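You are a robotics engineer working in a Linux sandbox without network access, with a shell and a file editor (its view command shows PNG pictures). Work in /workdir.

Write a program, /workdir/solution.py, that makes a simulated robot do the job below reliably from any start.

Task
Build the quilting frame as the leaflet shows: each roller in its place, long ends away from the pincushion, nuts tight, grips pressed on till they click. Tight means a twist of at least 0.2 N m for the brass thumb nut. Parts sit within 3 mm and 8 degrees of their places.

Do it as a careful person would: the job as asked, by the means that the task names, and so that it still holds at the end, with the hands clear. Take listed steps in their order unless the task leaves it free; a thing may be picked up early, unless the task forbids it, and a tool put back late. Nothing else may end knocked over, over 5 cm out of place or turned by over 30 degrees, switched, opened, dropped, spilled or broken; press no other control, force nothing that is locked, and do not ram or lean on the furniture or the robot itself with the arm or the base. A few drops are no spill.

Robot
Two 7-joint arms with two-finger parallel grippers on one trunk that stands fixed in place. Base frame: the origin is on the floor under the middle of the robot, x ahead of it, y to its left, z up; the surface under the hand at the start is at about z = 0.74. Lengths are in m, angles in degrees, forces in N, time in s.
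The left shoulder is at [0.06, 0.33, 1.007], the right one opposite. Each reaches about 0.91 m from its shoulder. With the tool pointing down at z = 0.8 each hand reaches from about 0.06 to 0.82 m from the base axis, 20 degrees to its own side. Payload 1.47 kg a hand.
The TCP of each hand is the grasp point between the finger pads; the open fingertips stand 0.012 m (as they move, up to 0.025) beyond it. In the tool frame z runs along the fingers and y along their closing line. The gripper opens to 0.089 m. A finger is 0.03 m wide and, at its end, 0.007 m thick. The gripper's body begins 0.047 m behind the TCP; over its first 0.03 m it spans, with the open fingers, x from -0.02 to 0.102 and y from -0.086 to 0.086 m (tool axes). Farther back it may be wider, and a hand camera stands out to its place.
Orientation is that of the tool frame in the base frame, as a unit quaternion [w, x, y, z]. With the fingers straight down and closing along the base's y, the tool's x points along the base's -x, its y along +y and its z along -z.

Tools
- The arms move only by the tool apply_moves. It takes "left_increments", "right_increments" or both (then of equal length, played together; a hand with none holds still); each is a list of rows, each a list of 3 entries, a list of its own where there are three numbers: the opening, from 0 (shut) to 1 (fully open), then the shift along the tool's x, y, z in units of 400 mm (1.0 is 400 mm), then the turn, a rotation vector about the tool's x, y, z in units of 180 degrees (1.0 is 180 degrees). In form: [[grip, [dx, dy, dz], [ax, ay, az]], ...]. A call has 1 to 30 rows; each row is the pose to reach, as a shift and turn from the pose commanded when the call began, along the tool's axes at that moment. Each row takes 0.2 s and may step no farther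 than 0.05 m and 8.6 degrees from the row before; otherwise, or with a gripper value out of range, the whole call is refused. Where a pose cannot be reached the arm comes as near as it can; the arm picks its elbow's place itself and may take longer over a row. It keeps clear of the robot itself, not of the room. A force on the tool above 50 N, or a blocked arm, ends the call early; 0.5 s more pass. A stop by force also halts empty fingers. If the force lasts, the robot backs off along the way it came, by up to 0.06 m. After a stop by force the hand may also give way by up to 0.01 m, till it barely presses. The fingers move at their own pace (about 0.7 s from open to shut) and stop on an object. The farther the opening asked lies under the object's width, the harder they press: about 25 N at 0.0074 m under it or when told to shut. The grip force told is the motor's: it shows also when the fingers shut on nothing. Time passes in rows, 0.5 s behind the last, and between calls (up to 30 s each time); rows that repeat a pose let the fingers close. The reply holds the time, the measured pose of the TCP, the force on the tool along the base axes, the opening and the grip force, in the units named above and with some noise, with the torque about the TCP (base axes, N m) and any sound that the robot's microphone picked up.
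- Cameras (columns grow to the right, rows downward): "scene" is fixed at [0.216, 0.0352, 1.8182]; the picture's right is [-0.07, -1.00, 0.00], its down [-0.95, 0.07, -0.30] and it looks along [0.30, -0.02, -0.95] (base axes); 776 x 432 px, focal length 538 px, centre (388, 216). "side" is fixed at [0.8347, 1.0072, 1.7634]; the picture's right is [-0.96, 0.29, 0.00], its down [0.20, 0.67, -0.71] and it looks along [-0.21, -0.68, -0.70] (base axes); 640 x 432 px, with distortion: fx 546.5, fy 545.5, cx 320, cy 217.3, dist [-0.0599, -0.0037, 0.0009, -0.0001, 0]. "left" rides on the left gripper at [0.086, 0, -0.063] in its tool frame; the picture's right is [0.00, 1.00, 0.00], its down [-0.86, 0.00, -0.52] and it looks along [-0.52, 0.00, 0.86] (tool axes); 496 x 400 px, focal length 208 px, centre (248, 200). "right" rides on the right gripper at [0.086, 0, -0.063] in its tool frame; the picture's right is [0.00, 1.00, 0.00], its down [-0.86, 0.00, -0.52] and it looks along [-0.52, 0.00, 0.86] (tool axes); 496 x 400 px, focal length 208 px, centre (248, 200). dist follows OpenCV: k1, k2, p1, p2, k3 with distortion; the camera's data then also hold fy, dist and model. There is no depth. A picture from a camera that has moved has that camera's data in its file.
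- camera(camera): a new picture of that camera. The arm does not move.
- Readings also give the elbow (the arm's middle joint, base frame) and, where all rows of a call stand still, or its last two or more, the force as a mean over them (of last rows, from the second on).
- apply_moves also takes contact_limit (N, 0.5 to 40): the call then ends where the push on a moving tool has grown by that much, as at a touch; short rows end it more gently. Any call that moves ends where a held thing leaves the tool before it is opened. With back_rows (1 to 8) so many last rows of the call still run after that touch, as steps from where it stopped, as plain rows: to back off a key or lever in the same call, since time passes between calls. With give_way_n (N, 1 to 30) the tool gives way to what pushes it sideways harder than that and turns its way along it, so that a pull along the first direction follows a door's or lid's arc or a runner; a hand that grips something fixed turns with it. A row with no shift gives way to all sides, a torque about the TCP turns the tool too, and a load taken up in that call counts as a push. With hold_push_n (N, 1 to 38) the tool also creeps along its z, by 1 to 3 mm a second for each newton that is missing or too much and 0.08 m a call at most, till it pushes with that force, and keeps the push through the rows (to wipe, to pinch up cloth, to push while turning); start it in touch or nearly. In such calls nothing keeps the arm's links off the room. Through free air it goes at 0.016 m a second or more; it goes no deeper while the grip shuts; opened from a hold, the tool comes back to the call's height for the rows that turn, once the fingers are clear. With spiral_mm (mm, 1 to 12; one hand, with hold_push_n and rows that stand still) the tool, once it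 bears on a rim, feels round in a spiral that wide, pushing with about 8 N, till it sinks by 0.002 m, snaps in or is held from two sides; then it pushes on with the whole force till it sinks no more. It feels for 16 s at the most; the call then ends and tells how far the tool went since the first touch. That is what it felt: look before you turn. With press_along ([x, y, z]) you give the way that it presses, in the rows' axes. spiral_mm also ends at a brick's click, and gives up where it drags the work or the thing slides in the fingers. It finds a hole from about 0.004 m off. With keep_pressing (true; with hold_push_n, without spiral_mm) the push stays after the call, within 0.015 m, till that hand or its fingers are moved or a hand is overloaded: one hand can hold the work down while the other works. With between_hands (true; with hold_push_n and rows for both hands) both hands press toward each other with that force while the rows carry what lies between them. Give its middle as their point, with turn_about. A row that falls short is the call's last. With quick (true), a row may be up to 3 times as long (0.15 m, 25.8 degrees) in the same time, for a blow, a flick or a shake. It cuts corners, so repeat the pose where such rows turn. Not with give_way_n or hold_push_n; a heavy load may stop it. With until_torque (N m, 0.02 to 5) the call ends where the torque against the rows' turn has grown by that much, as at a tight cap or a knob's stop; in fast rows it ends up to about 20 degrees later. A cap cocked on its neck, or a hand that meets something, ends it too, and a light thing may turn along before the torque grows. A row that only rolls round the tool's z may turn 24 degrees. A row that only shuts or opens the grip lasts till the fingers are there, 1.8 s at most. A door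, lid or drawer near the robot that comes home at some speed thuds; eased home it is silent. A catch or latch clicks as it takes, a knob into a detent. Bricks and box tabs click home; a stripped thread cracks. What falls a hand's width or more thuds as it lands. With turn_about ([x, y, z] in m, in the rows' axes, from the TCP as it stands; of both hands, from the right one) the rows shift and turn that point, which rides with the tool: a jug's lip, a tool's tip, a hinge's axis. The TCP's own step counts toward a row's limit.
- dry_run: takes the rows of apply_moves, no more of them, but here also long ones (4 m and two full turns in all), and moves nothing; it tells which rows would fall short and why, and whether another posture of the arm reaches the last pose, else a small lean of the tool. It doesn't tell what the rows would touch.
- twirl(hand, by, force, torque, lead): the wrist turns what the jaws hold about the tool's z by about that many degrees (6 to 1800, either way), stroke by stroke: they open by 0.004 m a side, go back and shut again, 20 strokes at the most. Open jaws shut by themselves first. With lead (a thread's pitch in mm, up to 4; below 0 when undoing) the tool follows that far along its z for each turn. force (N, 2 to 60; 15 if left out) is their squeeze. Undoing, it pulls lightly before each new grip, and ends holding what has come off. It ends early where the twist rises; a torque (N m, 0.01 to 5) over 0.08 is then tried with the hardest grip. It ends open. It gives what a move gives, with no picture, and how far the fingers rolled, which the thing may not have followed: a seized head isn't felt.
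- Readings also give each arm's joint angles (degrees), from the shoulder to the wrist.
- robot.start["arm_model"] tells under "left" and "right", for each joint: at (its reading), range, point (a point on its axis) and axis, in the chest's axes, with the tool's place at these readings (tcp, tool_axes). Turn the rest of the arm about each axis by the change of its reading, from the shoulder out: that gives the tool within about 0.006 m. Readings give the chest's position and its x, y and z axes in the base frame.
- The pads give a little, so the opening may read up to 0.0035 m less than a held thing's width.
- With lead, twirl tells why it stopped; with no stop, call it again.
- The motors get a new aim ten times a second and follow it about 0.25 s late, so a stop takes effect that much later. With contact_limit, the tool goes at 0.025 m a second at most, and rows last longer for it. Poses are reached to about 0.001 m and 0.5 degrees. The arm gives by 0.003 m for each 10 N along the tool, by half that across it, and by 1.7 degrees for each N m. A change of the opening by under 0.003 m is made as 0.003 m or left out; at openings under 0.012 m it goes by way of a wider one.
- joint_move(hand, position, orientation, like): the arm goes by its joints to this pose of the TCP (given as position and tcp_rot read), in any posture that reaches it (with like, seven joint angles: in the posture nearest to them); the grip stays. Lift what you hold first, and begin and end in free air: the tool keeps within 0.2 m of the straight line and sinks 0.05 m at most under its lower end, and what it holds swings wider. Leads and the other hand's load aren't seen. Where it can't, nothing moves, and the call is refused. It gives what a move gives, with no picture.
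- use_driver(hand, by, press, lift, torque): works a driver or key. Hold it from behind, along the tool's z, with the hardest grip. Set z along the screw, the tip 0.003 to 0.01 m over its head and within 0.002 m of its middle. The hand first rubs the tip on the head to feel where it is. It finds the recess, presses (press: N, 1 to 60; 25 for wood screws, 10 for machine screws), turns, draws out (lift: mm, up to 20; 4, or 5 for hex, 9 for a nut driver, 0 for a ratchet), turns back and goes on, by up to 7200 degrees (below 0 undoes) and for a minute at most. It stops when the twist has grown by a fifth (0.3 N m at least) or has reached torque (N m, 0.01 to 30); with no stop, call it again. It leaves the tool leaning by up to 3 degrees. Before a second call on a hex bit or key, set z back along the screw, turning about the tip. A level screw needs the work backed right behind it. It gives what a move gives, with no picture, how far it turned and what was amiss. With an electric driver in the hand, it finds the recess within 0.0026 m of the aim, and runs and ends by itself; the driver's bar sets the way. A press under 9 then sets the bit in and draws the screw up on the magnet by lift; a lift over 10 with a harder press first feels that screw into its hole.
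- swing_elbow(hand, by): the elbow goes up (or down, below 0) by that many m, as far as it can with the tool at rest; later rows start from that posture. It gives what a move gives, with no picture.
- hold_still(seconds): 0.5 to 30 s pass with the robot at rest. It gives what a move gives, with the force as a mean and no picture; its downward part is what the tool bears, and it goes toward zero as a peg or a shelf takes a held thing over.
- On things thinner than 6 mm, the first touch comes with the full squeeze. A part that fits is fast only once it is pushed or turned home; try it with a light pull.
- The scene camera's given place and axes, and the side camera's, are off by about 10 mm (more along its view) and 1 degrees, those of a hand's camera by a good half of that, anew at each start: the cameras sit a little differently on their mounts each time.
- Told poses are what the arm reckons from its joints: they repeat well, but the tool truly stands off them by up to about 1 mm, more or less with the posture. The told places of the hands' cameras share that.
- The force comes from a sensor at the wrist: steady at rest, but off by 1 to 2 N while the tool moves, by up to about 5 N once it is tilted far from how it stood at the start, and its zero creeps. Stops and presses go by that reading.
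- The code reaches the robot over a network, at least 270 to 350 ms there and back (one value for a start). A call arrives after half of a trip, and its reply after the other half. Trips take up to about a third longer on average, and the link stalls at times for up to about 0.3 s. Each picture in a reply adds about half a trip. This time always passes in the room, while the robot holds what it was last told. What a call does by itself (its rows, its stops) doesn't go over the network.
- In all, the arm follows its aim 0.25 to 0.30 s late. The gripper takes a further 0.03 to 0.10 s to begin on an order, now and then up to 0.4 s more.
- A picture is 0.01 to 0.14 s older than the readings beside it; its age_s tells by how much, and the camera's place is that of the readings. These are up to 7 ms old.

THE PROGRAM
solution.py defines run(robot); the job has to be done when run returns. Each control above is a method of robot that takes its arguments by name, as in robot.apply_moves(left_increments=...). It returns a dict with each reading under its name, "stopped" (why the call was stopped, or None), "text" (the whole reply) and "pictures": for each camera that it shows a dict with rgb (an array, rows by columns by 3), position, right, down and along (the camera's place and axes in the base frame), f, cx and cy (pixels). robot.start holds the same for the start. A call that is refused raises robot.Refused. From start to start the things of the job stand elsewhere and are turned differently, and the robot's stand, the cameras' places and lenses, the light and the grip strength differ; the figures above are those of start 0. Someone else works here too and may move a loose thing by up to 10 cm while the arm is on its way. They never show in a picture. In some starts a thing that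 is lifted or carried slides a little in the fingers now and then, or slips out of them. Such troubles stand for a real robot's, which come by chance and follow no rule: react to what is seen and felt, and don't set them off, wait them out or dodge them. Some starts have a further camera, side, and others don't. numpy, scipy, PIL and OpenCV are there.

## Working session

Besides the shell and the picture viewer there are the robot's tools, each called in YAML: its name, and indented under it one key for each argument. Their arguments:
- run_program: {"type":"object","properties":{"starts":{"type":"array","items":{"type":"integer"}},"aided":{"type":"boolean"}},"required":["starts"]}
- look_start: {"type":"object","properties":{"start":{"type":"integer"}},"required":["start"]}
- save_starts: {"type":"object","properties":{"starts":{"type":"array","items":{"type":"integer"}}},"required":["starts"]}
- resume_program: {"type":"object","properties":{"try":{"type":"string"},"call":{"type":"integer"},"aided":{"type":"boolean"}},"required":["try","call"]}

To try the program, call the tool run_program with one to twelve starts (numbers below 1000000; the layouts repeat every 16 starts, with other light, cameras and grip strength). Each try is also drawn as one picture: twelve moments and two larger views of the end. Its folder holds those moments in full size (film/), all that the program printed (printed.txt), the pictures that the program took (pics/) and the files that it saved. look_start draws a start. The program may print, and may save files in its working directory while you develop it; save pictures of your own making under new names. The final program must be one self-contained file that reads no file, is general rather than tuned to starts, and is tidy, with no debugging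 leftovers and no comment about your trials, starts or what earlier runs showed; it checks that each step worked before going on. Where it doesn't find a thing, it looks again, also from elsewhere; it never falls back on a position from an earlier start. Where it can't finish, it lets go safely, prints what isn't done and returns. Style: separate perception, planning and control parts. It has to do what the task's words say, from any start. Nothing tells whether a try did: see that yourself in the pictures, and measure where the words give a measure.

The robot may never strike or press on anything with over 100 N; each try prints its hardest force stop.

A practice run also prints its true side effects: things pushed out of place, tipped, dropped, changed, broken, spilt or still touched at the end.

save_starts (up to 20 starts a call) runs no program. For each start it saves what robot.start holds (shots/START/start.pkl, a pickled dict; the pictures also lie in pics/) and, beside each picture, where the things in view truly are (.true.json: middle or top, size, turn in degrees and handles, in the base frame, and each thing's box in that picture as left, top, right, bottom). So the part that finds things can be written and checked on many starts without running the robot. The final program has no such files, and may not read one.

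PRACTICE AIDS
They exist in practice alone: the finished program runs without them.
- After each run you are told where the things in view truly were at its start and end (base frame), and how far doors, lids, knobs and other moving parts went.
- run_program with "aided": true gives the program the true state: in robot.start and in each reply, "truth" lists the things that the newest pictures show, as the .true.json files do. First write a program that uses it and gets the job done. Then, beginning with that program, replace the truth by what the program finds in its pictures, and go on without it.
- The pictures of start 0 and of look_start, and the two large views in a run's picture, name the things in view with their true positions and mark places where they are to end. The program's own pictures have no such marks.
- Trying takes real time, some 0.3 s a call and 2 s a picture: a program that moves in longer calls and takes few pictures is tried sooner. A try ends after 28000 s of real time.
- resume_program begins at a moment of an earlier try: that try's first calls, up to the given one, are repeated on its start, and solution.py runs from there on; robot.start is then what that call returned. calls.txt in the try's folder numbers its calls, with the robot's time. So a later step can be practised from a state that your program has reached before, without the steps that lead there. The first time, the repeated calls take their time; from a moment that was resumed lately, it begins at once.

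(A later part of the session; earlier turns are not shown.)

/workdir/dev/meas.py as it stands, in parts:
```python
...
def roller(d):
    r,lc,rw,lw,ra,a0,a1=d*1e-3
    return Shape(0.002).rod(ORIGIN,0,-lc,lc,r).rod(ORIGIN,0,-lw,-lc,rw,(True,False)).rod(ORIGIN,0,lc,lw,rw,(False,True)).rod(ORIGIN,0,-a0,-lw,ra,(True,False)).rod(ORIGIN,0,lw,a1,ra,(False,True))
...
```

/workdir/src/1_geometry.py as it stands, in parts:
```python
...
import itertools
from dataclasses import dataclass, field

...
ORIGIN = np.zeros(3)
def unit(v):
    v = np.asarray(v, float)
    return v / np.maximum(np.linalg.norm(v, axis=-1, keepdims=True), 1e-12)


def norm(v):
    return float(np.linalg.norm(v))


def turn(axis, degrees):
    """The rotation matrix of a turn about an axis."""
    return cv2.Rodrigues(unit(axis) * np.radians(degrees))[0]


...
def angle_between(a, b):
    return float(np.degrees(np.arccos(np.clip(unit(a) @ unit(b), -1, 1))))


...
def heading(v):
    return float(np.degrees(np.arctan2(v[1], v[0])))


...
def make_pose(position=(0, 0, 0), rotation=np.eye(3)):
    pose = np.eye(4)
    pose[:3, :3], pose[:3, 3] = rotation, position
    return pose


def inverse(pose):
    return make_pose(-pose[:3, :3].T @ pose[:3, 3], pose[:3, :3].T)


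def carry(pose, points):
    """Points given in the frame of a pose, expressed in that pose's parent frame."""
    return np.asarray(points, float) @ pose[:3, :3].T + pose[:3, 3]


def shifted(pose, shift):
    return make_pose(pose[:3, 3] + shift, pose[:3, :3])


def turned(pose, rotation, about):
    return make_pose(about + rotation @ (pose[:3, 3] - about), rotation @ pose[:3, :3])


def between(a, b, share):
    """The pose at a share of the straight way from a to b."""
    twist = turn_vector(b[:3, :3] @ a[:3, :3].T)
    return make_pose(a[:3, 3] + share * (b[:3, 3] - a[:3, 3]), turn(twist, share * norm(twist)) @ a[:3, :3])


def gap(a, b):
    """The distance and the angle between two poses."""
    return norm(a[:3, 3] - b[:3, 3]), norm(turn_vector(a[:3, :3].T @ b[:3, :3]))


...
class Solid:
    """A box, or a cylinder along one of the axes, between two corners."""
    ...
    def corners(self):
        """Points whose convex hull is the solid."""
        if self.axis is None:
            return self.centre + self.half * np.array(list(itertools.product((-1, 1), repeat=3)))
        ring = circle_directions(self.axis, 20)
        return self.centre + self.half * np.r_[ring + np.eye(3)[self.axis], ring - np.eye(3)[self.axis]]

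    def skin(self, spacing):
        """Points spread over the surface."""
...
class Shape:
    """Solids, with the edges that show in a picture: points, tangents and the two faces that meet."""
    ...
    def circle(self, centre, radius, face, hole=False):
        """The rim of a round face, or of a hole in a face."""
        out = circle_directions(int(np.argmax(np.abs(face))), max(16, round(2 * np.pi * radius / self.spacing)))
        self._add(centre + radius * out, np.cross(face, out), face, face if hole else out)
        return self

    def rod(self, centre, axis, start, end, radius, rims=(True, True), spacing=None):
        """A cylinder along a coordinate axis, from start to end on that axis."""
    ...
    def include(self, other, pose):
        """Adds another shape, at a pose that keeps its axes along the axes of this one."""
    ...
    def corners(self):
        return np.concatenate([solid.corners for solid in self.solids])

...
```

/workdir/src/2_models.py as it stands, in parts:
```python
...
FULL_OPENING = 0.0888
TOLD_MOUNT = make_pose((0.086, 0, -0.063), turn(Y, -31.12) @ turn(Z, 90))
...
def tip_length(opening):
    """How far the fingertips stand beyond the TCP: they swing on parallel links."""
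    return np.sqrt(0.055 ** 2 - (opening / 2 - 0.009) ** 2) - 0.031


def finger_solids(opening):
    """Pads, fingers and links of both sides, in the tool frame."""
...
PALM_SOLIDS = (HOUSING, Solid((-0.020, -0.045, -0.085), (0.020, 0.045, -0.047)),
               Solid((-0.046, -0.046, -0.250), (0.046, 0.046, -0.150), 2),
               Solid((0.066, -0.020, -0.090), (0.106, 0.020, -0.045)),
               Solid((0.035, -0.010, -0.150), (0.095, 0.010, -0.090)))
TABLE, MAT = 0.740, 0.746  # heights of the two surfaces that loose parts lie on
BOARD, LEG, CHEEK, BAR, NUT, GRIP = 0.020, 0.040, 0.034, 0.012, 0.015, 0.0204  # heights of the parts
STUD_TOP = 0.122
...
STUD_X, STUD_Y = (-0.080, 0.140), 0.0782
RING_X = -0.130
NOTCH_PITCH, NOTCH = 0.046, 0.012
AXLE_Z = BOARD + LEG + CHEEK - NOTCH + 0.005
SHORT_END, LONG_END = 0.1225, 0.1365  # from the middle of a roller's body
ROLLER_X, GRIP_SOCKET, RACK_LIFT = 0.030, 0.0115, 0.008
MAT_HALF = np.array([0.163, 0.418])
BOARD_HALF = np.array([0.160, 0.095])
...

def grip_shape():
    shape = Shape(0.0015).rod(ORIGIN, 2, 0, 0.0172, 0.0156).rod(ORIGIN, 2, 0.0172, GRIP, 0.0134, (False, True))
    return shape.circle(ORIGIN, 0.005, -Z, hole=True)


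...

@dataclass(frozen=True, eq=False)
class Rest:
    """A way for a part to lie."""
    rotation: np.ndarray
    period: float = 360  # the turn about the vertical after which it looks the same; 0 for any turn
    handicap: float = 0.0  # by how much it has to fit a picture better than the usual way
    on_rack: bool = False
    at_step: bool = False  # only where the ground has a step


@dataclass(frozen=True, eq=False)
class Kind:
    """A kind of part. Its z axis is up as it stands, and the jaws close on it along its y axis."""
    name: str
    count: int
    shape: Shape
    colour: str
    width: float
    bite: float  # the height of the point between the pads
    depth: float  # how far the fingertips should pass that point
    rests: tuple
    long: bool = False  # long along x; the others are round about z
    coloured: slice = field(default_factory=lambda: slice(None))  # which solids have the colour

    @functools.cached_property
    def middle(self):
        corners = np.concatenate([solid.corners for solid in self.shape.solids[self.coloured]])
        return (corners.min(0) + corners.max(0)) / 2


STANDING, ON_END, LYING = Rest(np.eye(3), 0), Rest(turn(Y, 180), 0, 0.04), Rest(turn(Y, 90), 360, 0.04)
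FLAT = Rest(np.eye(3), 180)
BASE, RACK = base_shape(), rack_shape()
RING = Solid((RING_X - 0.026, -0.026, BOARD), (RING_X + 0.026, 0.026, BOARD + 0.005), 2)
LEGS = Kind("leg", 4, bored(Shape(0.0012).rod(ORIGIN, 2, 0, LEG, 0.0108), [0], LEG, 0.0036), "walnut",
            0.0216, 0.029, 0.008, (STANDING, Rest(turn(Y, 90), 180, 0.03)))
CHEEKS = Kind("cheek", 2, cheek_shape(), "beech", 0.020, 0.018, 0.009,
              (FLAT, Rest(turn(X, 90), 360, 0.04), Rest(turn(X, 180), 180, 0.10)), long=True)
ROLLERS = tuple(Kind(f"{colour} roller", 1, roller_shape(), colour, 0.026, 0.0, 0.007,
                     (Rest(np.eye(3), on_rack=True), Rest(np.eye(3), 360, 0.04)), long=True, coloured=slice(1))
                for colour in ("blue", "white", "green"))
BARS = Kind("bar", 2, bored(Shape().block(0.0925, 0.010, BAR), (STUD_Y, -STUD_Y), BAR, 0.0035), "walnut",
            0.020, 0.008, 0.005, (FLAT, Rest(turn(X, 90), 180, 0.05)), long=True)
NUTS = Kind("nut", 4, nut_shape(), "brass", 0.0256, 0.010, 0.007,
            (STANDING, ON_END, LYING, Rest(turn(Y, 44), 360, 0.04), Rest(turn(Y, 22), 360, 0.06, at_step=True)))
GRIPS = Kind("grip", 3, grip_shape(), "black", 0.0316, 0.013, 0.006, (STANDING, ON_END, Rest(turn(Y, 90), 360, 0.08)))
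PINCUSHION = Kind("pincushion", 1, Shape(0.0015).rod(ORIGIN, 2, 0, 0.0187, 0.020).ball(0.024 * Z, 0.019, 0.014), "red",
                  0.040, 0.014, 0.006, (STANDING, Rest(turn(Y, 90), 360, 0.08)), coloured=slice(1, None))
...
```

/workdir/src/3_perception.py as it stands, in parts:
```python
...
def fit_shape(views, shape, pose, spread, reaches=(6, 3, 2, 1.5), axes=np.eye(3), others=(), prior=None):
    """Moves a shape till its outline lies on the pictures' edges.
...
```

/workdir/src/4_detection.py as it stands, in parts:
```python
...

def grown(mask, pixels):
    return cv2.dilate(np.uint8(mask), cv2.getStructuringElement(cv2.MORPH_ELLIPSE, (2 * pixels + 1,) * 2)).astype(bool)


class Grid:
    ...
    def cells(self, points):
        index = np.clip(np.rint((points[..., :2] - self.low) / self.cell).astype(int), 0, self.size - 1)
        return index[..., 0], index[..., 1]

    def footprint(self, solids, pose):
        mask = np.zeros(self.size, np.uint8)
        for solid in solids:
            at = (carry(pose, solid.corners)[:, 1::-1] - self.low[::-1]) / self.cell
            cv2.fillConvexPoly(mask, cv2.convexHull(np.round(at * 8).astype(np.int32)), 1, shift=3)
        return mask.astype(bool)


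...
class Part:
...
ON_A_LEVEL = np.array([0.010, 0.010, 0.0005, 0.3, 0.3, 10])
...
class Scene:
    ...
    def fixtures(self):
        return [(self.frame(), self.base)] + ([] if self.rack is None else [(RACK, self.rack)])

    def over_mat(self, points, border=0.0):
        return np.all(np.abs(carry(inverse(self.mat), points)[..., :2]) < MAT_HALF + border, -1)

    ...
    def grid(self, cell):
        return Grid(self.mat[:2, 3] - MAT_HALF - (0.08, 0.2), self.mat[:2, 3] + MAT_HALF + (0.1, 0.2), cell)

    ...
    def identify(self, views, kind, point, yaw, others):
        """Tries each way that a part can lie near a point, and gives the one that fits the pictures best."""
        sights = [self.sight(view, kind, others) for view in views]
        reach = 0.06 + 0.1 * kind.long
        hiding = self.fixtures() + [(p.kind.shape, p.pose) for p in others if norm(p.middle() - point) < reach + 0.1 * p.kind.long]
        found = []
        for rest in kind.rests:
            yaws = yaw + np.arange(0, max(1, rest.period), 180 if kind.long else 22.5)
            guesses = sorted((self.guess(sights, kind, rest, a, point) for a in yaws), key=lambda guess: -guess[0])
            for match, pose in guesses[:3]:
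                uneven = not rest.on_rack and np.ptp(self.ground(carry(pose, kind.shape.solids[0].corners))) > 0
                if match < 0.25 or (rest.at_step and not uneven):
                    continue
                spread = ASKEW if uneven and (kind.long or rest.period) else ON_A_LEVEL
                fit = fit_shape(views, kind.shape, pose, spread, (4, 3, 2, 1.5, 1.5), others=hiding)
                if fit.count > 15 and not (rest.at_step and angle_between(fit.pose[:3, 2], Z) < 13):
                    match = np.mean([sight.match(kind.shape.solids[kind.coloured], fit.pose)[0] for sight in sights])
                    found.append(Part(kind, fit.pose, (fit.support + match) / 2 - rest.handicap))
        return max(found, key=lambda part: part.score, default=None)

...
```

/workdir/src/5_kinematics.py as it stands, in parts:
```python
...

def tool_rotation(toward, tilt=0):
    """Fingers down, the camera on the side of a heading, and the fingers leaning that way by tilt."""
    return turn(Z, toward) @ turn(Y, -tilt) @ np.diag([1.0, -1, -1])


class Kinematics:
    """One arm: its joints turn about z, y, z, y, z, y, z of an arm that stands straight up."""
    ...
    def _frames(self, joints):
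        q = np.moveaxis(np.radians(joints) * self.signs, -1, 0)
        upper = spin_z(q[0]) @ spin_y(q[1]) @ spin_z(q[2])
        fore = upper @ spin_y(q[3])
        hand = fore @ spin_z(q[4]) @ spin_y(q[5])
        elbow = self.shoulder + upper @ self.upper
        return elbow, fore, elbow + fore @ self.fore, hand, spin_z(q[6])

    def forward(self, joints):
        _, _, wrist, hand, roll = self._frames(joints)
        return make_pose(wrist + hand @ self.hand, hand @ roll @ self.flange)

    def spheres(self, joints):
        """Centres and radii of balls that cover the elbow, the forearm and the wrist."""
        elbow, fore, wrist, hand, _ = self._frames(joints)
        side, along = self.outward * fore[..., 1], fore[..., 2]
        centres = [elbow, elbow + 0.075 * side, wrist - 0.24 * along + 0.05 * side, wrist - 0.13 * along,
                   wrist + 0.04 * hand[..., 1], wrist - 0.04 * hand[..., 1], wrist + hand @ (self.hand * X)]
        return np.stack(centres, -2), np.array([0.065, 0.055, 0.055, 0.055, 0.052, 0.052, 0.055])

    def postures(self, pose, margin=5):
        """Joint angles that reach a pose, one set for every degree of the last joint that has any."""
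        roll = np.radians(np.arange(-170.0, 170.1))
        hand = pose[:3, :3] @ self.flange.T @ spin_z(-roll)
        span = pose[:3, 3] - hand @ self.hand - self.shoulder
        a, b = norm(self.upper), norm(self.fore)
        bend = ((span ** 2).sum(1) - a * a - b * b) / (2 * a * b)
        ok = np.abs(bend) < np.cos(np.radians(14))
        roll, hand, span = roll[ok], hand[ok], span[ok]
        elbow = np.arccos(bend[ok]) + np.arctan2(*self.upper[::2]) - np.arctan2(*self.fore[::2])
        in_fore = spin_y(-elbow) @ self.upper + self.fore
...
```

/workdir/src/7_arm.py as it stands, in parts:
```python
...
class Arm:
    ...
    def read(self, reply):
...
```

View /workdir/pics/t.png

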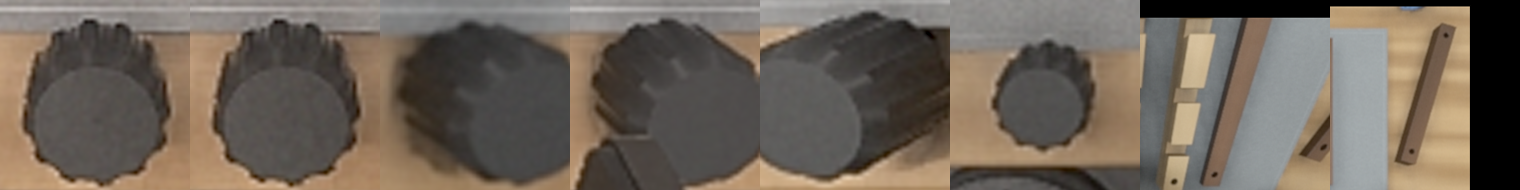

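```bash
cd /workdir; python - <<'E'
s=open('src/2_models.py').read()
s=s.replace("""    at_step: bool = False  # only where the ground has a step
""","""    at_step: bool = False  # only where the ground has a step
    mark: Shape = None  # an edge that has to show
""")
s=s.replace('''def grip_shape():
    shape = Shape(0.0015).rod(ORIGIN, 2, 0, 0.0172, 0.0156).rod(ORIGIN, 2, 0.0172, GRIP, 0.0134, (False, True))
    return shape.circle(ORIGIN, 0.005, -Z, hole=True)
''','''def grip_shape():
    return Shape(0.0015).rod(ORIGIN, 2, 0, 0.0172, 0.0156).rod(ORIGIN, 2, 0.0172, GRIP, 0.0134, (False, True))
''')
s=s.replace('''STANDING, ON_END, LYING = Rest(np.eye(3), 0), Rest(turn(Y, 180), 0, 0.04), Rest(turn(Y, 90), 360, 0.04)
FLAT = Rest(np.eye(3), 180)
''','''STANDING, FLAT = Rest(np.eye(3), 0), Rest(np.eye(3), 180)
SOCKET = Shape(0.001).circle(ORIGIN, 0.005, -Z, hole=True)
''')
s=s.replace("(STANDING, ON_END, LYING, Rest(turn(Y, 44), 360, 0.04), Rest(turn(Y, 22), 360, 0.06, at_step=True)))","(STANDING, Rest(turn(Y, 90), 360, 0.04), Rest(turn(Y, 180), 0, 0.04), Rest(turn(Y, 44), 360, 0.04),\n             Rest(turn(Y, 22), 360, 0.06, at_step=True)))")
s=s.replace("0.013, 0.006, (STANDING, ON_END, Rest(turn(Y, 90), 360, 0.08)))","0.013, 0.006,\n             (STANDING, Rest(turn(Y, 90), 360, 0.08), Rest(turn(Y, 180), 0, -0.08, mark=SOCKET)))")
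s+='''

@dataclass(frozen=True, eq=False)
class Seat:
    """The place of a part on the frame. The part goes on against its own z axis."""
    kind: Kind
    pose: np.ndarray  # in the base's frame
    entry: float  # how far short of its place the part first meets the frame
    drop: float  # how far short of its place it may be let go
    landmark: Shape  # what to aim by, in the base's frame


def studs_shape(places, above):
    shape = Shape(0.001)
    for x, y in places:
        if above < 0.095:
            shape.rod(np.array([x, y, 0]), 2, above, 0.099, 0.0025, (False, False), 0.003)
        shape.rod(np.array([x, y, 0]), 2, max(above, 0.101), STUD_TOP - 0.001, 0.003, (False, True))
    return shape


def leaflet_steps():
    """The seats of the parts, step by step as the leaflet shows them."""
    studs = list(itertools.product(STUD_X, (STUD_Y, -STUD_Y)))
    cheek_z, bar_z, nut_z = np.cumsum([BOARD + LEG, CHEEK, BAR])

    def on_stud(kind, z, drop):
        return [Seat(kind, make_pose((x, y, z)), STUD_TOP - z, drop, studs_shape([(x, y)], max(z, 0.07))) for x, y in studs]

    def on_two_studs(kind, z, drop):
        return [Seat(kind, make_pose((x, 0, z), turn(Z, 90)), STUD_TOP - z, drop, studs_shape([(x, STUD_Y), (x, -STUD_Y)], max(z, 0.07)))
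                for x in STUD_X]

    cheeks = on_two_studs(CHEEKS, cheek_z, 0.003)
    notches = Shape().include(CHEEKS.shape, cheeks[0].pose).include(CHEEKS.shape, cheeks[1].pose)
    rollers = [Seat(kind, make_pose((ROLLER_X, y, AXLE_Z)), 0.019, 0.003, notches) for kind, y in zip(ROLLERS, (NOTCH_PITCH, 0, -NOTCH_PITCH))]
    grips = [Seat(GRIPS, roller.pose @ make_pose((LONG_END - GRIP_SOCKET, 0, 0), turn(Y, 90)), GRIP_SOCKET, 0.0,
                  Shape(0.0008).rod(roller.pose[:3, 3], 0, 0.121, LONG_END, 0.005, (False, True))) for roller in rollers]
    ring = Shape(0.002).circle(np.array([RING_X, 0, BOARD + 0.0023]), 0.0252, Z)
    pincushion = Seat(PINCUSHION, make_pose((RING_X, 0, BOARD)), 0.005, 0.002, ring)
    return [on_stud(LEGS, BOARD, 0.016), cheeks, rollers, on_two_studs(BARS, bar_z, 0.007), on_stud(NUTS, nut_z, 0.007), grips, [pincushion]]
'''
open('src/2_models.py','w').write(s)

s=open('src/4_detection.py').read()
s=s.replace('''                if fit.count > 15 and not (rest.at_step and angle_between(fit.pose[:3, 2], Z) < 13):
''','''                if rest.mark and fit_shape(views, rest.mark, fit.pose, ON_A_LEVEL / 10, (2, 1.5)).support < 0.7:
                    continue
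                if fit.count > 15 and not (rest.at_step and angle_between(fit.pose[:3, 2], Z) < 13):
''')
s=s.replace('''    def footprint(self, solids, pose):
        mask = np.zeros(self.size, np.uint8)
        for solid in solids:
            at = (carry(pose, solid.corners)[:, 1::-1] - self.low[::-1]) / self.cell
            cv2.fillConvexPoly(mask, cv2.convexHull(np.round(at * 8).astype(np.int32)), 1, shift=3)
        return mask.astype(bool)
''','''    def paint(self, image, corners, value):
        at = (corners[:, 1::-1] - self.low[::-1]) / self.cell
        cv2.fillConvexPoly(image, cv2.convexHull(np.round(at * 8).astype(np.int32)), value, shift=3)

    def footprint(self, solids, pose):
        mask = np.zeros(self.size, np.uint8)
        for solid in solids:
            self.paint(mask, carry(pose, solid.corners), 1)
        return mask.astype(bool)
''')
s=s.replace('''def grown(mask, pixels):
    return cv2.dilate(np.uint8(mask), cv2.getStructuringElement(cv2.MORPH_ELLIPSE, (2 * pixels + 1,) * 2)).astype(bool)
''','''def disc(radius):
    return cv2.getStructuringElement(cv2.MORPH_ELLIPSE, (2 * radius + 1,) * 2)


def grown(mask, pixels):
    return cv2.dilate(np.uint8(mask), disc(pixels)).astype(bool)
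''')
open('src/4_detection.py','w').write(s)

s=open('src/5_kinematics.py').read()
s=s.replace('''def tool_rotation(toward, tilt=0):''','''def tilt_of(tool):
    """How far the fingers lean from straight down; above 0 the camera rises."""
    return float(np.degrees(np.arctan2(tool[2, 0], -tool[2, 2])))


def tool_rotation(toward, tilt=0):''')
s=s.replace('''        """Centres and radii of balls that cover the elbow, the forearm and the wrist."""
        elbow, fore, wrist, hand, _ = self._frames(joints)
        side, along = self.outward * fore[..., 1], fore[..., 2]
        centres = [elbow, elbow + 0.075 * side, wrist - 0.24 * along + 0.05 * side, wrist - 0.13 * along,
                   wrist + 0.04 * hand[..., 1], wrist - 0.04 * hand[..., 1], wrist + hand @ (self.hand * X)]
        return np.stack(centres, -2), np.array([0.065, 0.055, 0.055, 0.055, 0.052, 0.052, 0.055])
''','''        """Centres and radii of balls that cover the elbow, the forearm, the wrist and, the last two, the hand."""
        elbow, fore, wrist, hand, _ = self._frames(joints)
        side, along, tcp = self.outward * fore[..., 1], fore[..., 2], wrist + hand @ self.hand
        centres = [elbow, elbow + 0.075 * side, wrist - 0.24 * along + 0.05 * side, wrist - 0.13 * along,
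                   wrist + 0.04 * hand[..., 1], wrist - 0.04 * hand[..., 1], wrist + hand @ (self.hand * X),
                   tcp - 0.15 * hand[..., 2], tcp - 0.06 * hand[..., 2]]
        return np.stack(centres, -2), np.array([0.065, 0.055, 0.055, 0.055, 0.052, 0.052, 0.055, 0.075, 0.100])
''')
s=s.replace("roll = np.radians(np.arange(-170.0, 170.1))","roll = np.radians(np.arange(-170.0, 170.1, 2))").replace("one set for every degree of the last joint that has any","for steps of the last joint")
open('src/5_kinematics.py','w').write(s)
E
cat > src/6_planning.py <<'E'


MARGINS = np.array([0.001, 0.003, 0.006, 0.012])  # gaps between the hand and other things
MARGIN_COSTS = np.array([0, 5.0, 1.5, 0.4])
TRAVEL_HEIGHT = MAT + STUD_TOP + 0.027
EASY_POSTURE, POSTURE_SCALE = np.array([20, 0, 0, 100, 0, 60, 0]), np.array([70, 80, 70, 200, 70, 200, 250])
IMPOSSIBLE = 1e3


@functools.lru_cache(maxsize=32)
def hand_points(opening):
    """Points on the surface of the hand. All but the fingers' ends are given some extra room."""
    fingers = finger_solids(opening)
    bulk = [Solid(s.centre - s.half - 0.002, s.centre + s.half + 0.002, s.axis) for s in fingers[4:] + list(PALM_SOLIDS)]
    return np.float32(np.concatenate([s.skin(0.004) for s in fingers[:4]] + [s.skin(0.007) for s in bulk]))


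@functools.lru_cache(maxsize=None)
def part_points(kind):
    return np.concatenate([solid.skin(0.008) for solid in kind.shape.solids])


class Room:
    """What the hands and the arms have to keep clear of."""

    def __init__(self, scene, without=None):
        self.scene, self.grid = scene, scene.grid(0.0015)
        things = [(part.kind.shape, part.pose) for part in scene.loose if part is not without] + scene.fixtures()
        hulls = [carry(pose, solid.corners) for shape, pose in things for solid in shape.solids] + [carry(scene.base, RING.corners)]
        tops = np.zeros(self.grid.size, np.float32)
        for hull in sorted(hulls, key=lambda corners: corners[:, 2].max()):
            self.grid.paint(tops, hull, hull[:, 2].max())
        ground = np.float32(scene.ground(self.grid.points(0), 0.003) + 0.0015)
        self.heights = np.stack([np.maximum(ground, cv2.dilate(tops, disc(round(m / self.grid.cell))) + m / 2) for m in MARGINS], -1)

    def free_space(self, points):
        """The distance from the leaflet, which leans back behind the mat, and from the wall to the mat's right."""
        x, y, z = np.moveaxis(carry(inverse(self.scene.mat), points), -1, 0)
        leaflet = np.maximum(0.9 * (MAT_HALF[0] + 0.005 + 0.45 * z - x), np.abs(y) - 0.33)
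        return np.minimum(leaflet, y + MAT_HALF[1] + 0.2)

    def lifts(self, poses, points):
        """For each pose and each margin, by how much the points have to be raised to keep that margin."""
        lifts = []
        for pose in poses:
            placed = points @ np.float32(pose[:3, :3].T) + np.float32(pose[:3, 3])
            low = placed[placed[:, 2] < max(TRAVEL_HEIGHT + 0.03, placed[:, 2].min() + 0.01)]
            lift = (self.heights[self.grid.cells(low)] - low[:, 2:]).max(0)
            lifts.append(np.where(self.free_space(placed[::7]).min() < MARGINS, IMPOSSIBLE, lift))
        return np.array(lifts)

    def squeeze(self, poses, opening):
        """For each pose how far the hand has to be raised to touch nothing, and a cost for how narrow it then is."""
        lifts = self.lifts(poses, hand_points(opening))
        raised = np.maximum(lifts[:, 0], 0)
        return raised, (lifts > raised[:, None] + MARGINS / 2 + 1e-4) @ MARGIN_COSTS

    def arm_gaps(self, arm, joints):
        """How near each posture comes to the room, the things on the table, the shoulder's column and the other arm."""
        centres, radii = arm.kinematics.spheres(joints)
        links, link_radii = centres[..., :-2, :], radii[:-2]
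        beside_frame = np.abs(carry(inverse(self.scene.base), links)[..., :2]) - BOARD_HALF
        frame = np.maximum(beside_frame.max(-1), links[..., 2] - MAT - STUD_TOP)
        room = np.minimum(np.minimum(self.free_space(links), frame), links[..., 2] - MAT - LEG) - link_radii
        from_shoulder = centres[..., 3:, :] - arm.kinematics.shoulder
        from_shoulder[..., 2] = np.maximum(from_shoulder[..., 2], 0)
        column = np.linalg.norm(from_shoulder, axis=-1) - radii[3:] - 0.075
        others, other_radii = arm.other.kinematics.spheres(arm.other.resting_joints())
        apart = np.linalg.norm(centres[..., None, :] - others, axis=-1) - radii[:, None] - other_radii
        return np.minimum(np.minimum(room.min(-1), column.min(-1)), apart.min((-1, -2)))

    def posture(self, arm, pose, near=None, pull=90.0):
        """The cost and the joint angles of the best posture for a pose."""
        joints = arm.kinematics.postures(pose, 7)
        if not len(joints):
            return IMPOSSIBLE, None
        spare = np.minimum(arm.kinematics.limits[:, 1] - joints, joints - arm.kinematics.limits[:, 0])
        cost = (np.maximum(0, 30 - spare) ** 2).sum(1) / 200 + (((joints - EASY_POSTURE) / POSTURE_SCALE) ** 2).sum(1)
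        cost += np.maximum(0, 150 - joints[:, 3]) * 0 + np.maximum(0, 52 - joints[:, 3]) ** 2 / 100
        if near is not None:
            cost += (((joints - near) / pull) ** 2).sum(1)
        likely = np.argsort(cost)[:120:2]
        gaps = self.arm_gaps(arm, joints[likely])
        cost = cost[likely] + 60 * np.maximum(0, 0.04 - gaps) + IMPOSSIBLE * (gaps < 0.005)
        return cost.min(), joints[likely[cost.argmin()]]

    def clear_way(self, arm, start, end, load):
        """Whether the arm, its hand and the load points keep clear while the joints go straight to other angles."""
        way = np.linspace(start, end, 3 + int(np.abs(end - start).max() / 6))
        points = np.float32(np.r_[hand_points(FULL_OPENING)[::5], load])
        lifts = self.lifts([arm.kinematics.forward(joints) for joints in way], points)[:, 2]
        gaps = self.arm_gaps(arm, way)
        return lifts[1:-1].max() < max(-0.012, lifts[0]) and gaps[1:].min() > min(0, gaps[0] - 0.005)

    def route(self, arm, end, load):
        """Postures that lead to another one through free air, or None."""
        if self.clear_way(arm, arm.joints, end, load):
            return [end]
        first, last = arm.kinematics.forward(arm.joints), arm.kinematics.forward(end)
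        for rise, back, share in itertools.product((0.06, 0.12), (0.03, 0.10), (0.5, 0.2, 0.8)):
            joints = arm.joints + share * (end - arm.joints)
            pose = arm.kinematics.forward(joints)
            pose[:3, 3] = between(first, last, share)[:3, 3] + rise * Z - back * X
            cost, via = self.posture(arm, pose, joints, 30)
            if cost < IMPOSSIBLE and self.clear_way(arm, arm.joints, via, load) and self.clear_way(arm, via, end, load):
                return [via, end]
        return None


def equivalents(kind, pose):
    """The poses in which a part looks the same and its y axis is about level."""
    x, _, z = pose[:3, :3].T
    if kind in ROLLERS:
        across = unit(np.cross(Z, x))
        return [make_pose(pose[:3, 3], np.c_[x, across, np.cross(x, across)])]
    if not kind.long and abs(z[2]) < np.cos(np.radians(10)):
        across = unit(np.cross(Z, z))
        pose = make_pose(pose[:3, 3], np.c_[np.cross(across, z), across, z])
    step = 180 if kind.long or abs(z[2]) < np.cos(np.radians(10)) else 15
    poses = [pose @ make_pose(ORIGIN, turn(Z, spin)) for spin in range(0, 360, step)]
    if kind in (LEGS, BARS):
        poses += [p @ turned(np.eye(4), turn(Y, 180), kind.middle) for p in poses]
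        poses = [p for p in poses if p[2, 2] > -0.5]
    return [p for p in poses if abs(p[2, 1]) < 0.3]


def biting(kind, pose, tilt, toward=0):
    """The tool's pose with the part between the pads and the fingers leaning by tilt from straight down."""
    square = pose @ make_pose(kind.bite * Z, tool_rotation(toward))
    tool = square @ make_pose(ORIGIN, turn(Y, tilt - tilt_of(square)))
    return tool @ make_pose((0.008 * np.clip(tilt / 25, -1, 1), 0, kind.depth - tip_length(kind.width)))


def travel_pose(tool, load=()):
    """The pose straight above at which the hand and its load pass over everything."""
    lowest = carry(tool, np.r_[hand_points(FULL_OPENING)[::5], np.reshape(load, (-1, 3))])[:, 2].min()
    return shifted(tool, (TRAVEL_HEIGHT - min(lowest, tool[2, 3] + 0.024 * tool[2, 2])) * Z)


@dataclass
class Visit:
    """A pose for the tool, and the posture in which to come down to it."""
    tool: np.ndarray
    cost: float
    opening: float
    hold: np.ndarray  # the part's pose in the tool's frame
    raised: float = 0.0
    above: np.ndarray = None
    joints: np.ndarray = None


@dataclass
class Transfer:
    arm: object
    pick: Visit
    place: Visit

    @property
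    def cost(self):
        return self.pick.cost + self.place.cost


@dataclass
class Goal:
    """Where a part is to be put: a seat on the frame, or a free spot on the mat."""
    pose: np.ndarray
    drop: float = 0.003
    seat: Seat = None


def reachable(room, arm, kind, visits, bound=IMPOSSIBLE, keep=None):
    """The cheapest of some visits once the arm's postures count too. With keep, turning away from that pose costs."""
    best, load = None, None
    for cost, visit in sorted(((v.cost + (0 if keep is None else gap(keep, v.tool)[1] / 6), v) for v in visits), key=lambda pair: pair[0]):
        if cost + 0.3 >= bound:
            break
        low_cost, low = room.posture(arm, visit.tool, None if keep is None else arm.joints, 40)
        if cost + low_cost < bound:
            above = travel_pose(visit.tool, carry(visit.hold, part_points(kind)))
            high_cost, joints = room.posture(arm, above, low, 40)
            if cost + max(low_cost, high_cost) < bound:
                bound = cost + max(low_cost, high_cost)
                best = replace(visit, cost=bound, above=above, joints=joints)
    return best


def possible_picks(room, part):
    """Ways to take a part, grouped by how they hold it."""
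    kind, groups = part.kind, {}
    tilts = (-15, 0, 10, 20, 30, 40) if kind.long else (-24, -19, -14, 0, 10, 20, 30, 40, 55, 70)
    frames = equivalents(kind, part.pose)
    options = [(frame, biting(kind, frame, tilt, toward), tilt) for frame in frames for tilt in tilts
               for toward in ((0, 180) if kind in ROLLERS else (0,))]
    for spare, spare_cost in ((0.016, 0), (0.008, 2)) if options else ():
        for (frame, tool, tilt), raised, narrow in zip(options, *room.squeeze([option[1] for option in options], kind.width + spare)):
            tool = shifted(tool, raised * Z)
            hold = inverse(tool) @ frame
            bite = carry(hold, kind.bite * Z)
            if abs(bite[0]) < 0.0115 and bite[2] < tip_length(kind.width) - 0.0008:
                cost = narrow + spare_cost + 400 * raised + (tilt / 28) ** 2
                key = tuple(np.round(hold[:3, 0 if kind in ROLLERS else 2] * 8))
                groups.setdefault(key, []).append(Visit(tool, cost, kind.width + spare, hold))
    return sorted(groups.values(), key=lambda group: min(visit.cost for visit in group))


def possible_places(room, kind, hold, goal):
    """Ways to put a held part at a goal."""
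    tools = [pose @ inverse(hold) for pose in equivalents(kind, goal.pose)]
    tools = [tool for tool in tools if -26 < tilt_of(tool) < 82]
    opening = kind.width + 0.006
    return [Visit(tool, narrow + 100 * raised + (tilt_of(tool) / 40) ** 2, opening, hold, raised)
            for tool, raised, narrow in zip(tools, *room.squeeze(tools, opening)) if raised <= goal.drop] if tools else []


def plan_transfer(room, arms, part, goal, keep=None):
    """The best way for one of the arms to take a part and put it at a goal, or None."""
    best = None
    for group in possible_picks(room, part):
        if not possible_places(room, part.kind, group[0].hold, goal):
            continue
        for arm in arms:
            bound = best.cost if best else 60
            pick = reachable(room, arm, part.kind, group, bound - 0.5, keep)
            place = pick and reachable(room, arm, part.kind, possible_places(room, part.kind, pick.hold, goal), bound - pick.cost)
            best = Transfer(arm, pick, place) if place else best
    return best


def free_spots(room, kind, rest, near):
    """Poses on the mat, well apart and the nearest to a point first, where a part can be set down."""
    scene, points, spots = room.scene, np.float32(part_points(kind)), []
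    for x, y, yaw in itertools.product(np.arange(-0.13, 0.14, 0.02), np.arange(-0.38, 0.39, 0.02), np.arange(0, max(rest.period, 1), 90)):
        pose = make_pose(ORIGIN, scene.mat[:3, :3] @ turn(Z, yaw) @ rest.rotation)
        offsets = carry(pose, points - kind.middle)
        pose[:3, 3] = carry(scene.mat, (x, y, 0)) * (1, 1, 0) + (MAT - offsets[:, 2].min()) * Z - pose[:3, :3] @ kind.middle
        spots.append((norm(pose[:2, 3] - near[:2]), pose))
    chosen = []
    for _, pose in sorted(spots, key=lambda spot: spot[0]):
        placed = carry(pose, points[::3])
        if any(gap(pose, other)[0] < 0.05 and gap(pose, other)[1] < 20 for other in chosen) or not scene.over_mat(placed, -0.012).all():
            continue
        if room.heights[room.grid.cells(np.r_[placed, placed + 0.008 * pose[:3, 1], placed - 0.008 * pose[:3, 1]])][:, -1].max() < MAT + 0.003:
            chosen.append(pose)
            yield pose


def plan_relay(room, arms, part, goal):
    """A free spot and a way to get a part there, such that it can go on from there to its goal; or None."""
    kind, found = part.kind, []
    middle = carry(room.scene.mat, (-0.1, 0, 0)) * (1, 0, 1) + goal.pose[1, 3] / 3 * Y
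    for rest in [rest for rest in kind.rests if not rest.on_rack][:1 if kind.long else 2]:
        for pose in itertools.islice(free_spots(room, kind, rest, middle), 10):
            onward = plan_transfer(room, arms, Part(kind, pose), goal)
            transfer = onward and plan_transfer(room, arms, part, Goal(pose))
            if transfer:
                found.append((transfer.cost + onward.cost, Goal(pose), transfer))
            if len(found) == 2:
                break
        if found:
            return min(found, key=lambda option: option[0])
    return None


def plan_look(room, arm, point, toward):
    """The cost, the pose and the posture with which a hand camera sees a point from above."""
    options = []
    for swing, tilt in itertools.product((0, 25, -25, 50, -50, 80, -80), (31, 20, 10, 0)):
        rotation = tool_rotation(toward + swing, tilt)
        sight = rotation @ TOLD_MOUNT[:3, 2]
        pose = make_pose(point + sight * 0.25 / sight[2] - rotation @ TOLD_MOUNT[:3, 3], rotation)
        cost, joints = room.posture(arm, pose, arm.joints, 150)
        blocked = room.lifts([pose], hand_points(FULL_OPENING))[0, -1] > -0.02
        options.append((cost + abs(swing) / 40 + (31 - tilt) / 15 + IMPOSSIBLE * blocked, pose, joints))
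    return min(options, key=lambda option: option[0])


def plan_strokes(room, arms, nut):
    """The arm, the lean of its fingers and the widest arc of headings in which it can turn a nut."""
    best = (0,)
    headings = np.arange(-180, 180, 8)
    for tilt in (0, 15, 30, 40):
        tools = [stroke_pose(nut, toward, tilt) for toward in headings]
        raised, narrow = room.squeeze(tools, STROKE_OPENING)
        for arm in arms:
            postures = [room.posture(arm, tool) if up < 0.001 else (IMPOSSIBLE, None) for tool, up in zip(tools, raised)]
            seed = int(np.argmin([cost for cost, _ in postures] + narrow))
            if postures[seed][0] > 6:
                continue
            ends = []
            for way in (1, -1):
                k, joints = 0, postures[seed][1]
                while abs(k) < 18 and raised[(seed + k + way) % len(tools)] < 0.001:
                    cost, onward = room.posture(arm, tools[(seed + k + way) % len(tools)], joints, 12)
                    if cost > 6:
                        break
                    k, joints = k + way, onward
                ends.append(headings[seed] + 8 * k)
            merit = (ends[0] - ends[1]) * (1 - tilt / 200) * (1.0 if arm.side == "left" else 0.85)
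            if merit > best[0]:
                best = (merit, arm, tilt, ends[0], ends[1], postures[seed][1], headings[seed])
        if best[0] > 150:
            break
    return best[1:] if best[0] > 25 else None


STROKE_OPENING = 0.035


def stroke_pose(nut, toward, tilt):
    """The tool's pose on a nut, with the lowest corner of the pads just above the nut's foot."""
    rotation = tool_rotation(toward, tilt)
    tool = make_pose(nut + NUTS.bite * Z, rotation) @ make_pose((0.008 * min(1, tilt / 25), 0, -tip_length(NUTS.width)))
    corner = carry(tool, (-0.016, 0, tip_length(NUTS.width)))
    return shifted(tool, rotation[:, 2] * (nut[2] + 0.0025 - corner[2]) / rotation[2, 2])


def plan_backstop(room, arm, roller):
    """The pose and posture in which shut fingers stand a little way behind a roller's short end."""
    options, along = [], roller[:3, 0]
    for lean, half in itertools.product((0, 10, -10, 20, -20, 30, -30), (180, 0)):
        rotation = turn(along, lean) @ tool_rotation(heading(along) + half)
        tip = carry(roller, (-SHORT_END - 0.016 - 0.012, 0, 0)) + 0.007 * rotation[:, 2]
        tool = make_pose(tip - tip_length(0) * rotation[:, 2], rotation)
        raised, narrow = room.squeeze([tool], 0)
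        if raised[0] < 0.001:
            options.append(Visit(tool, narrow[0] + (lean / 15) ** 2 + (half == 0), 0, make_pose(-0.05 * Z)))
    return reachable(room, arm, NUTS, options, 30)
E
sed -i 's/^from dataclasses import dataclass, field/from dataclasses import dataclass, field, replace/' src/1_geometry.py
sed -i 's/cost += np.maximum(0, 150 - joints\[:, 3\]) \* 0 + np.maximum/cost += np.maximum/' src/6_planning.py
cat > /tmp/a.py <<'E'
exec(open('dev/lib.py').read())
d=load('shots/0/start.pkl'); K=Kinematics(d,'left')
for x in (0.6,0.7,0.74,0.76,0.77,0.78,0.8):
    Q=K.postures(make_pose((x,0.33,0.95),tool_rotation(0,0))); 
    if len(Q): print(x,Q[np.abs(Q[:,[2,4]]).sum(1).argmin()].round(), Q[:,3].min().round(),Q[:,3].max().round())
E
python /tmp/a.py
```

```text
0.6 [  0.  14.  -0. 102.   0.  64.  -0.] 96.0 102.0
0.7 [ 0. 36. -0. 70.  0. 74. -0.] 65.0 70.0
0.74 [ 0. 49. -0. 48.  0. 83. -0.] 44.0 48.0
```

```bash
cd /workdir; ls runs/015_start2 runs/015_start2/pics | head -40; cat runs/015_start2/pics/*right.json | head -c 700; echo; head -5 runs/015_start2/calls.txt | cut -c1-200; df -h /workdir | tail -1; grep -h "STOP" runs/01*/log.txt | sed 's/.*STOP//' | cut -c1-260 | sort | uniq -c | sort -rn | head -8; cat runs/015_start2/solution.py | sed -n '/^def run/,$p'
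```

```text
runs/015_start2:
calls.txt
film
film.png
log.txt
p0004_right.pkl
p0007_right.pkl
p0016_right.pkl
p0021_left.pkl
p0023_right.pkl
p0026_right.pkl
p0029_right.pkl
p0032_right.pkl
p0035_right.pkl
p0038_right.pkl
p0041_right.pkl
p0044_right.pkl
pics
printed.txt
solution.py

runs/015_start2/pics:
607_right.json
607_right.png
610_right.json
610_right.png
619_right.json
619_right.png
624_left.json
624_left.png
626_right.json
626_right.png
629_right.json
629_right.png
632_right.json
632_right.png
635_right.json
635_right.png
639_right.json
639_right.png
{"position": [0.4739, -0.1995, 1.0075], "right": [-0.0001, -1.0, 0.0018], "down": [-0.9324, 0.0008, 0.3613], "along": [-0.3613, -0.0017, -0.9324], "f": 207.9, "cx": 248.0, "cy": 200.0, "age_s": 0.109}{"position": [0.5058, -0.298, 0.8787], "right": [0.0036, -1.0, -0.0033], "down": [-0.6948, -0.0048, 0.7192], "along": [-0.7192, -0.0003, -0.6948], "f": 207.9, "cx": 248.0, "cy": 200.0, "age_s": 0.127}{"position": [0.5552, -0.1651, 0.9385], "right": [1.0, 0.0021, -0.0003], "down": [0.0013, -0.7207, -0.6933], "along": [-0.0017, 0.6932, -0.7207], "f": 207.9, "cx": 248.0, "cy": 200.0, "age_s": 0.106}{"position": [0.5527, -0.1478, 0.9397], "right": [1.0, 0.0018, 0.0003], "down": [0.0014, -0.7208, -0.
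1 4.1 s joint_move
2 7.8 s joint_move
3 9.3 s joint_move
4 9.7 s camera
5 11.8 s joint_move
/dev/vda        252G  1.9G   80G   3% /
      7  stopped in row 8 (right hand): the force on the tool changed by as much as was asked; the commanded pose now lies on the row's line, as far along as the tool got 
      7  stopped in row 2 (left hand): the torque grew by the amount asked; the commanded pose is now the measured one 
      5  the twist at the wrist rose to the torque asked for 
      2  stopped in row 8 (left hand): the force on the tool changed by as much as was asked; the commanded pose now lies on the row's line, as far along as the tool got 
      2  stopped in row 7 (right hand): the force on the tool changed by as much as was asked; the commanded pose now lies on the row's line, as far along as the tool got 
      1  stopped in row 9 (right hand): the force on the tool changed by as much as was asked; the commanded pose now lies on the row's line, as far along as the tool got 
      1  stopped in row 9 (left hand): the force on the tool changed by as much as was asked; the commanded pose now lies on the row's line, as far along as the tool got 
      1  stopped in row 8 (left hand): the torque grew by the amount asked; the commanded pose is now the measured one 
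def run(robot):
    robot = Proxy(robot); L, R = resume(robot, 2, '006_start2/state.pkl'); park(L)
    base = make_pose((0.555, 0.091, MAT), turn(Z, -90)); A = R; A.asked_opening = 0.05
    jump(A, tp((0.40, -0.2, 0.93), 0, 10)); v = A.look()
    grips = [t for t in robot.truth if 'grip' in t['name']]; log(grips)
    g = dict(centre=[0.400, -0.299, 0], foot_top_z=[MAT], yaw=0); tilt = -15
    held = pick(A, 'grip', true_pose(g), 0, 0.0105, 0.032, tilt=tilt)
    axle = carry(base, (0.030 + LONG_END, 0, AXLE_Z)); out = base[:3, 0]
    Rm = tool_rotation(90, 90 + tilt)
    def tool(held):
        R_ = shortest_turn(Rm @ held[:3, 2], out) @ Rm
        return make_pose(axle - R_ @ held[:3, 3], R_)
    t = tool(held); jump(A, shifted(t, 0.05 * out + 0.09 * Z)); A.move(shifted(t, 0.018 * out)); robot.hold_still(seconds=0.5); v = A.look()
    log([(t['name'], t['centre'], t['tilt']) for t in robot.truth if 'grip' in t['name'] or 'roller' in t['name']])
    f = fit_shape([v], SHAPES['grip'], v.tool @ held, np.array([0.001, 0.001, 0.0005, 0.5, 1, 0.5]), (3, 2, 1.5, 1.5), v.tool[:3, :3]); show('grip %.2f' % f.support, f.pose); log(f.pose[:3, 2])
    held = inverse(v.tool) @ f.pose
    r = fit_shape([v], SHAPES['roller'], base @ make_pose((0.030, 0, AXLE_Z)), np.array([0.003, 0.003, 0.0001, 0.05, 0.05, 0.5]), (3, 2, 1.5, 1.5), others=[(SHAPES['grip'], f.pose)]); show('roller %.2f' % r.support, r.pose)
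    axle = carry(r.pose, LONG_END * X); t = tool(held); log('touch expected', t[:3, 3] * 1000)
    jump(L, tp(carry(base, (0.030 - SHORT_END - 0.022, 0, 0.17)), 90)); L.set_opening(0)
    L.move(tp(carry(base, (0.030 - SHORT_END - 0.022, 0, AXLE_Z - 0.007 + 0.023)), 90), contact_limit=4); L.shift(0.010 * out, step=0.001, contact_limit=2); L.look()
    log('READY')
    A.move(shifted(t, 0.003 * out), step=0.005); A.look()
    for lim in (3, 6, 10, 15, 20, 26):
        A.move(shifted(t, -0.030 * out), step=0.001, contact_limit=lim)
        text = A.text; robot.hold_still(seconds=0.5); A.look(); log([(t['centre']) for t in robot.truth if 'roller' in t['name'] or 'base' in t['name']])
        if 'click' in text: break
    A.set_opening(0.04); A.shift(0.03 * out); A.look()
    log([(t['name'], t['centre'], t['tilt']) for t in robot.truth if 'grip' in t['name'] or 'base' in t['name'] or 'roller' in t['name']])
```

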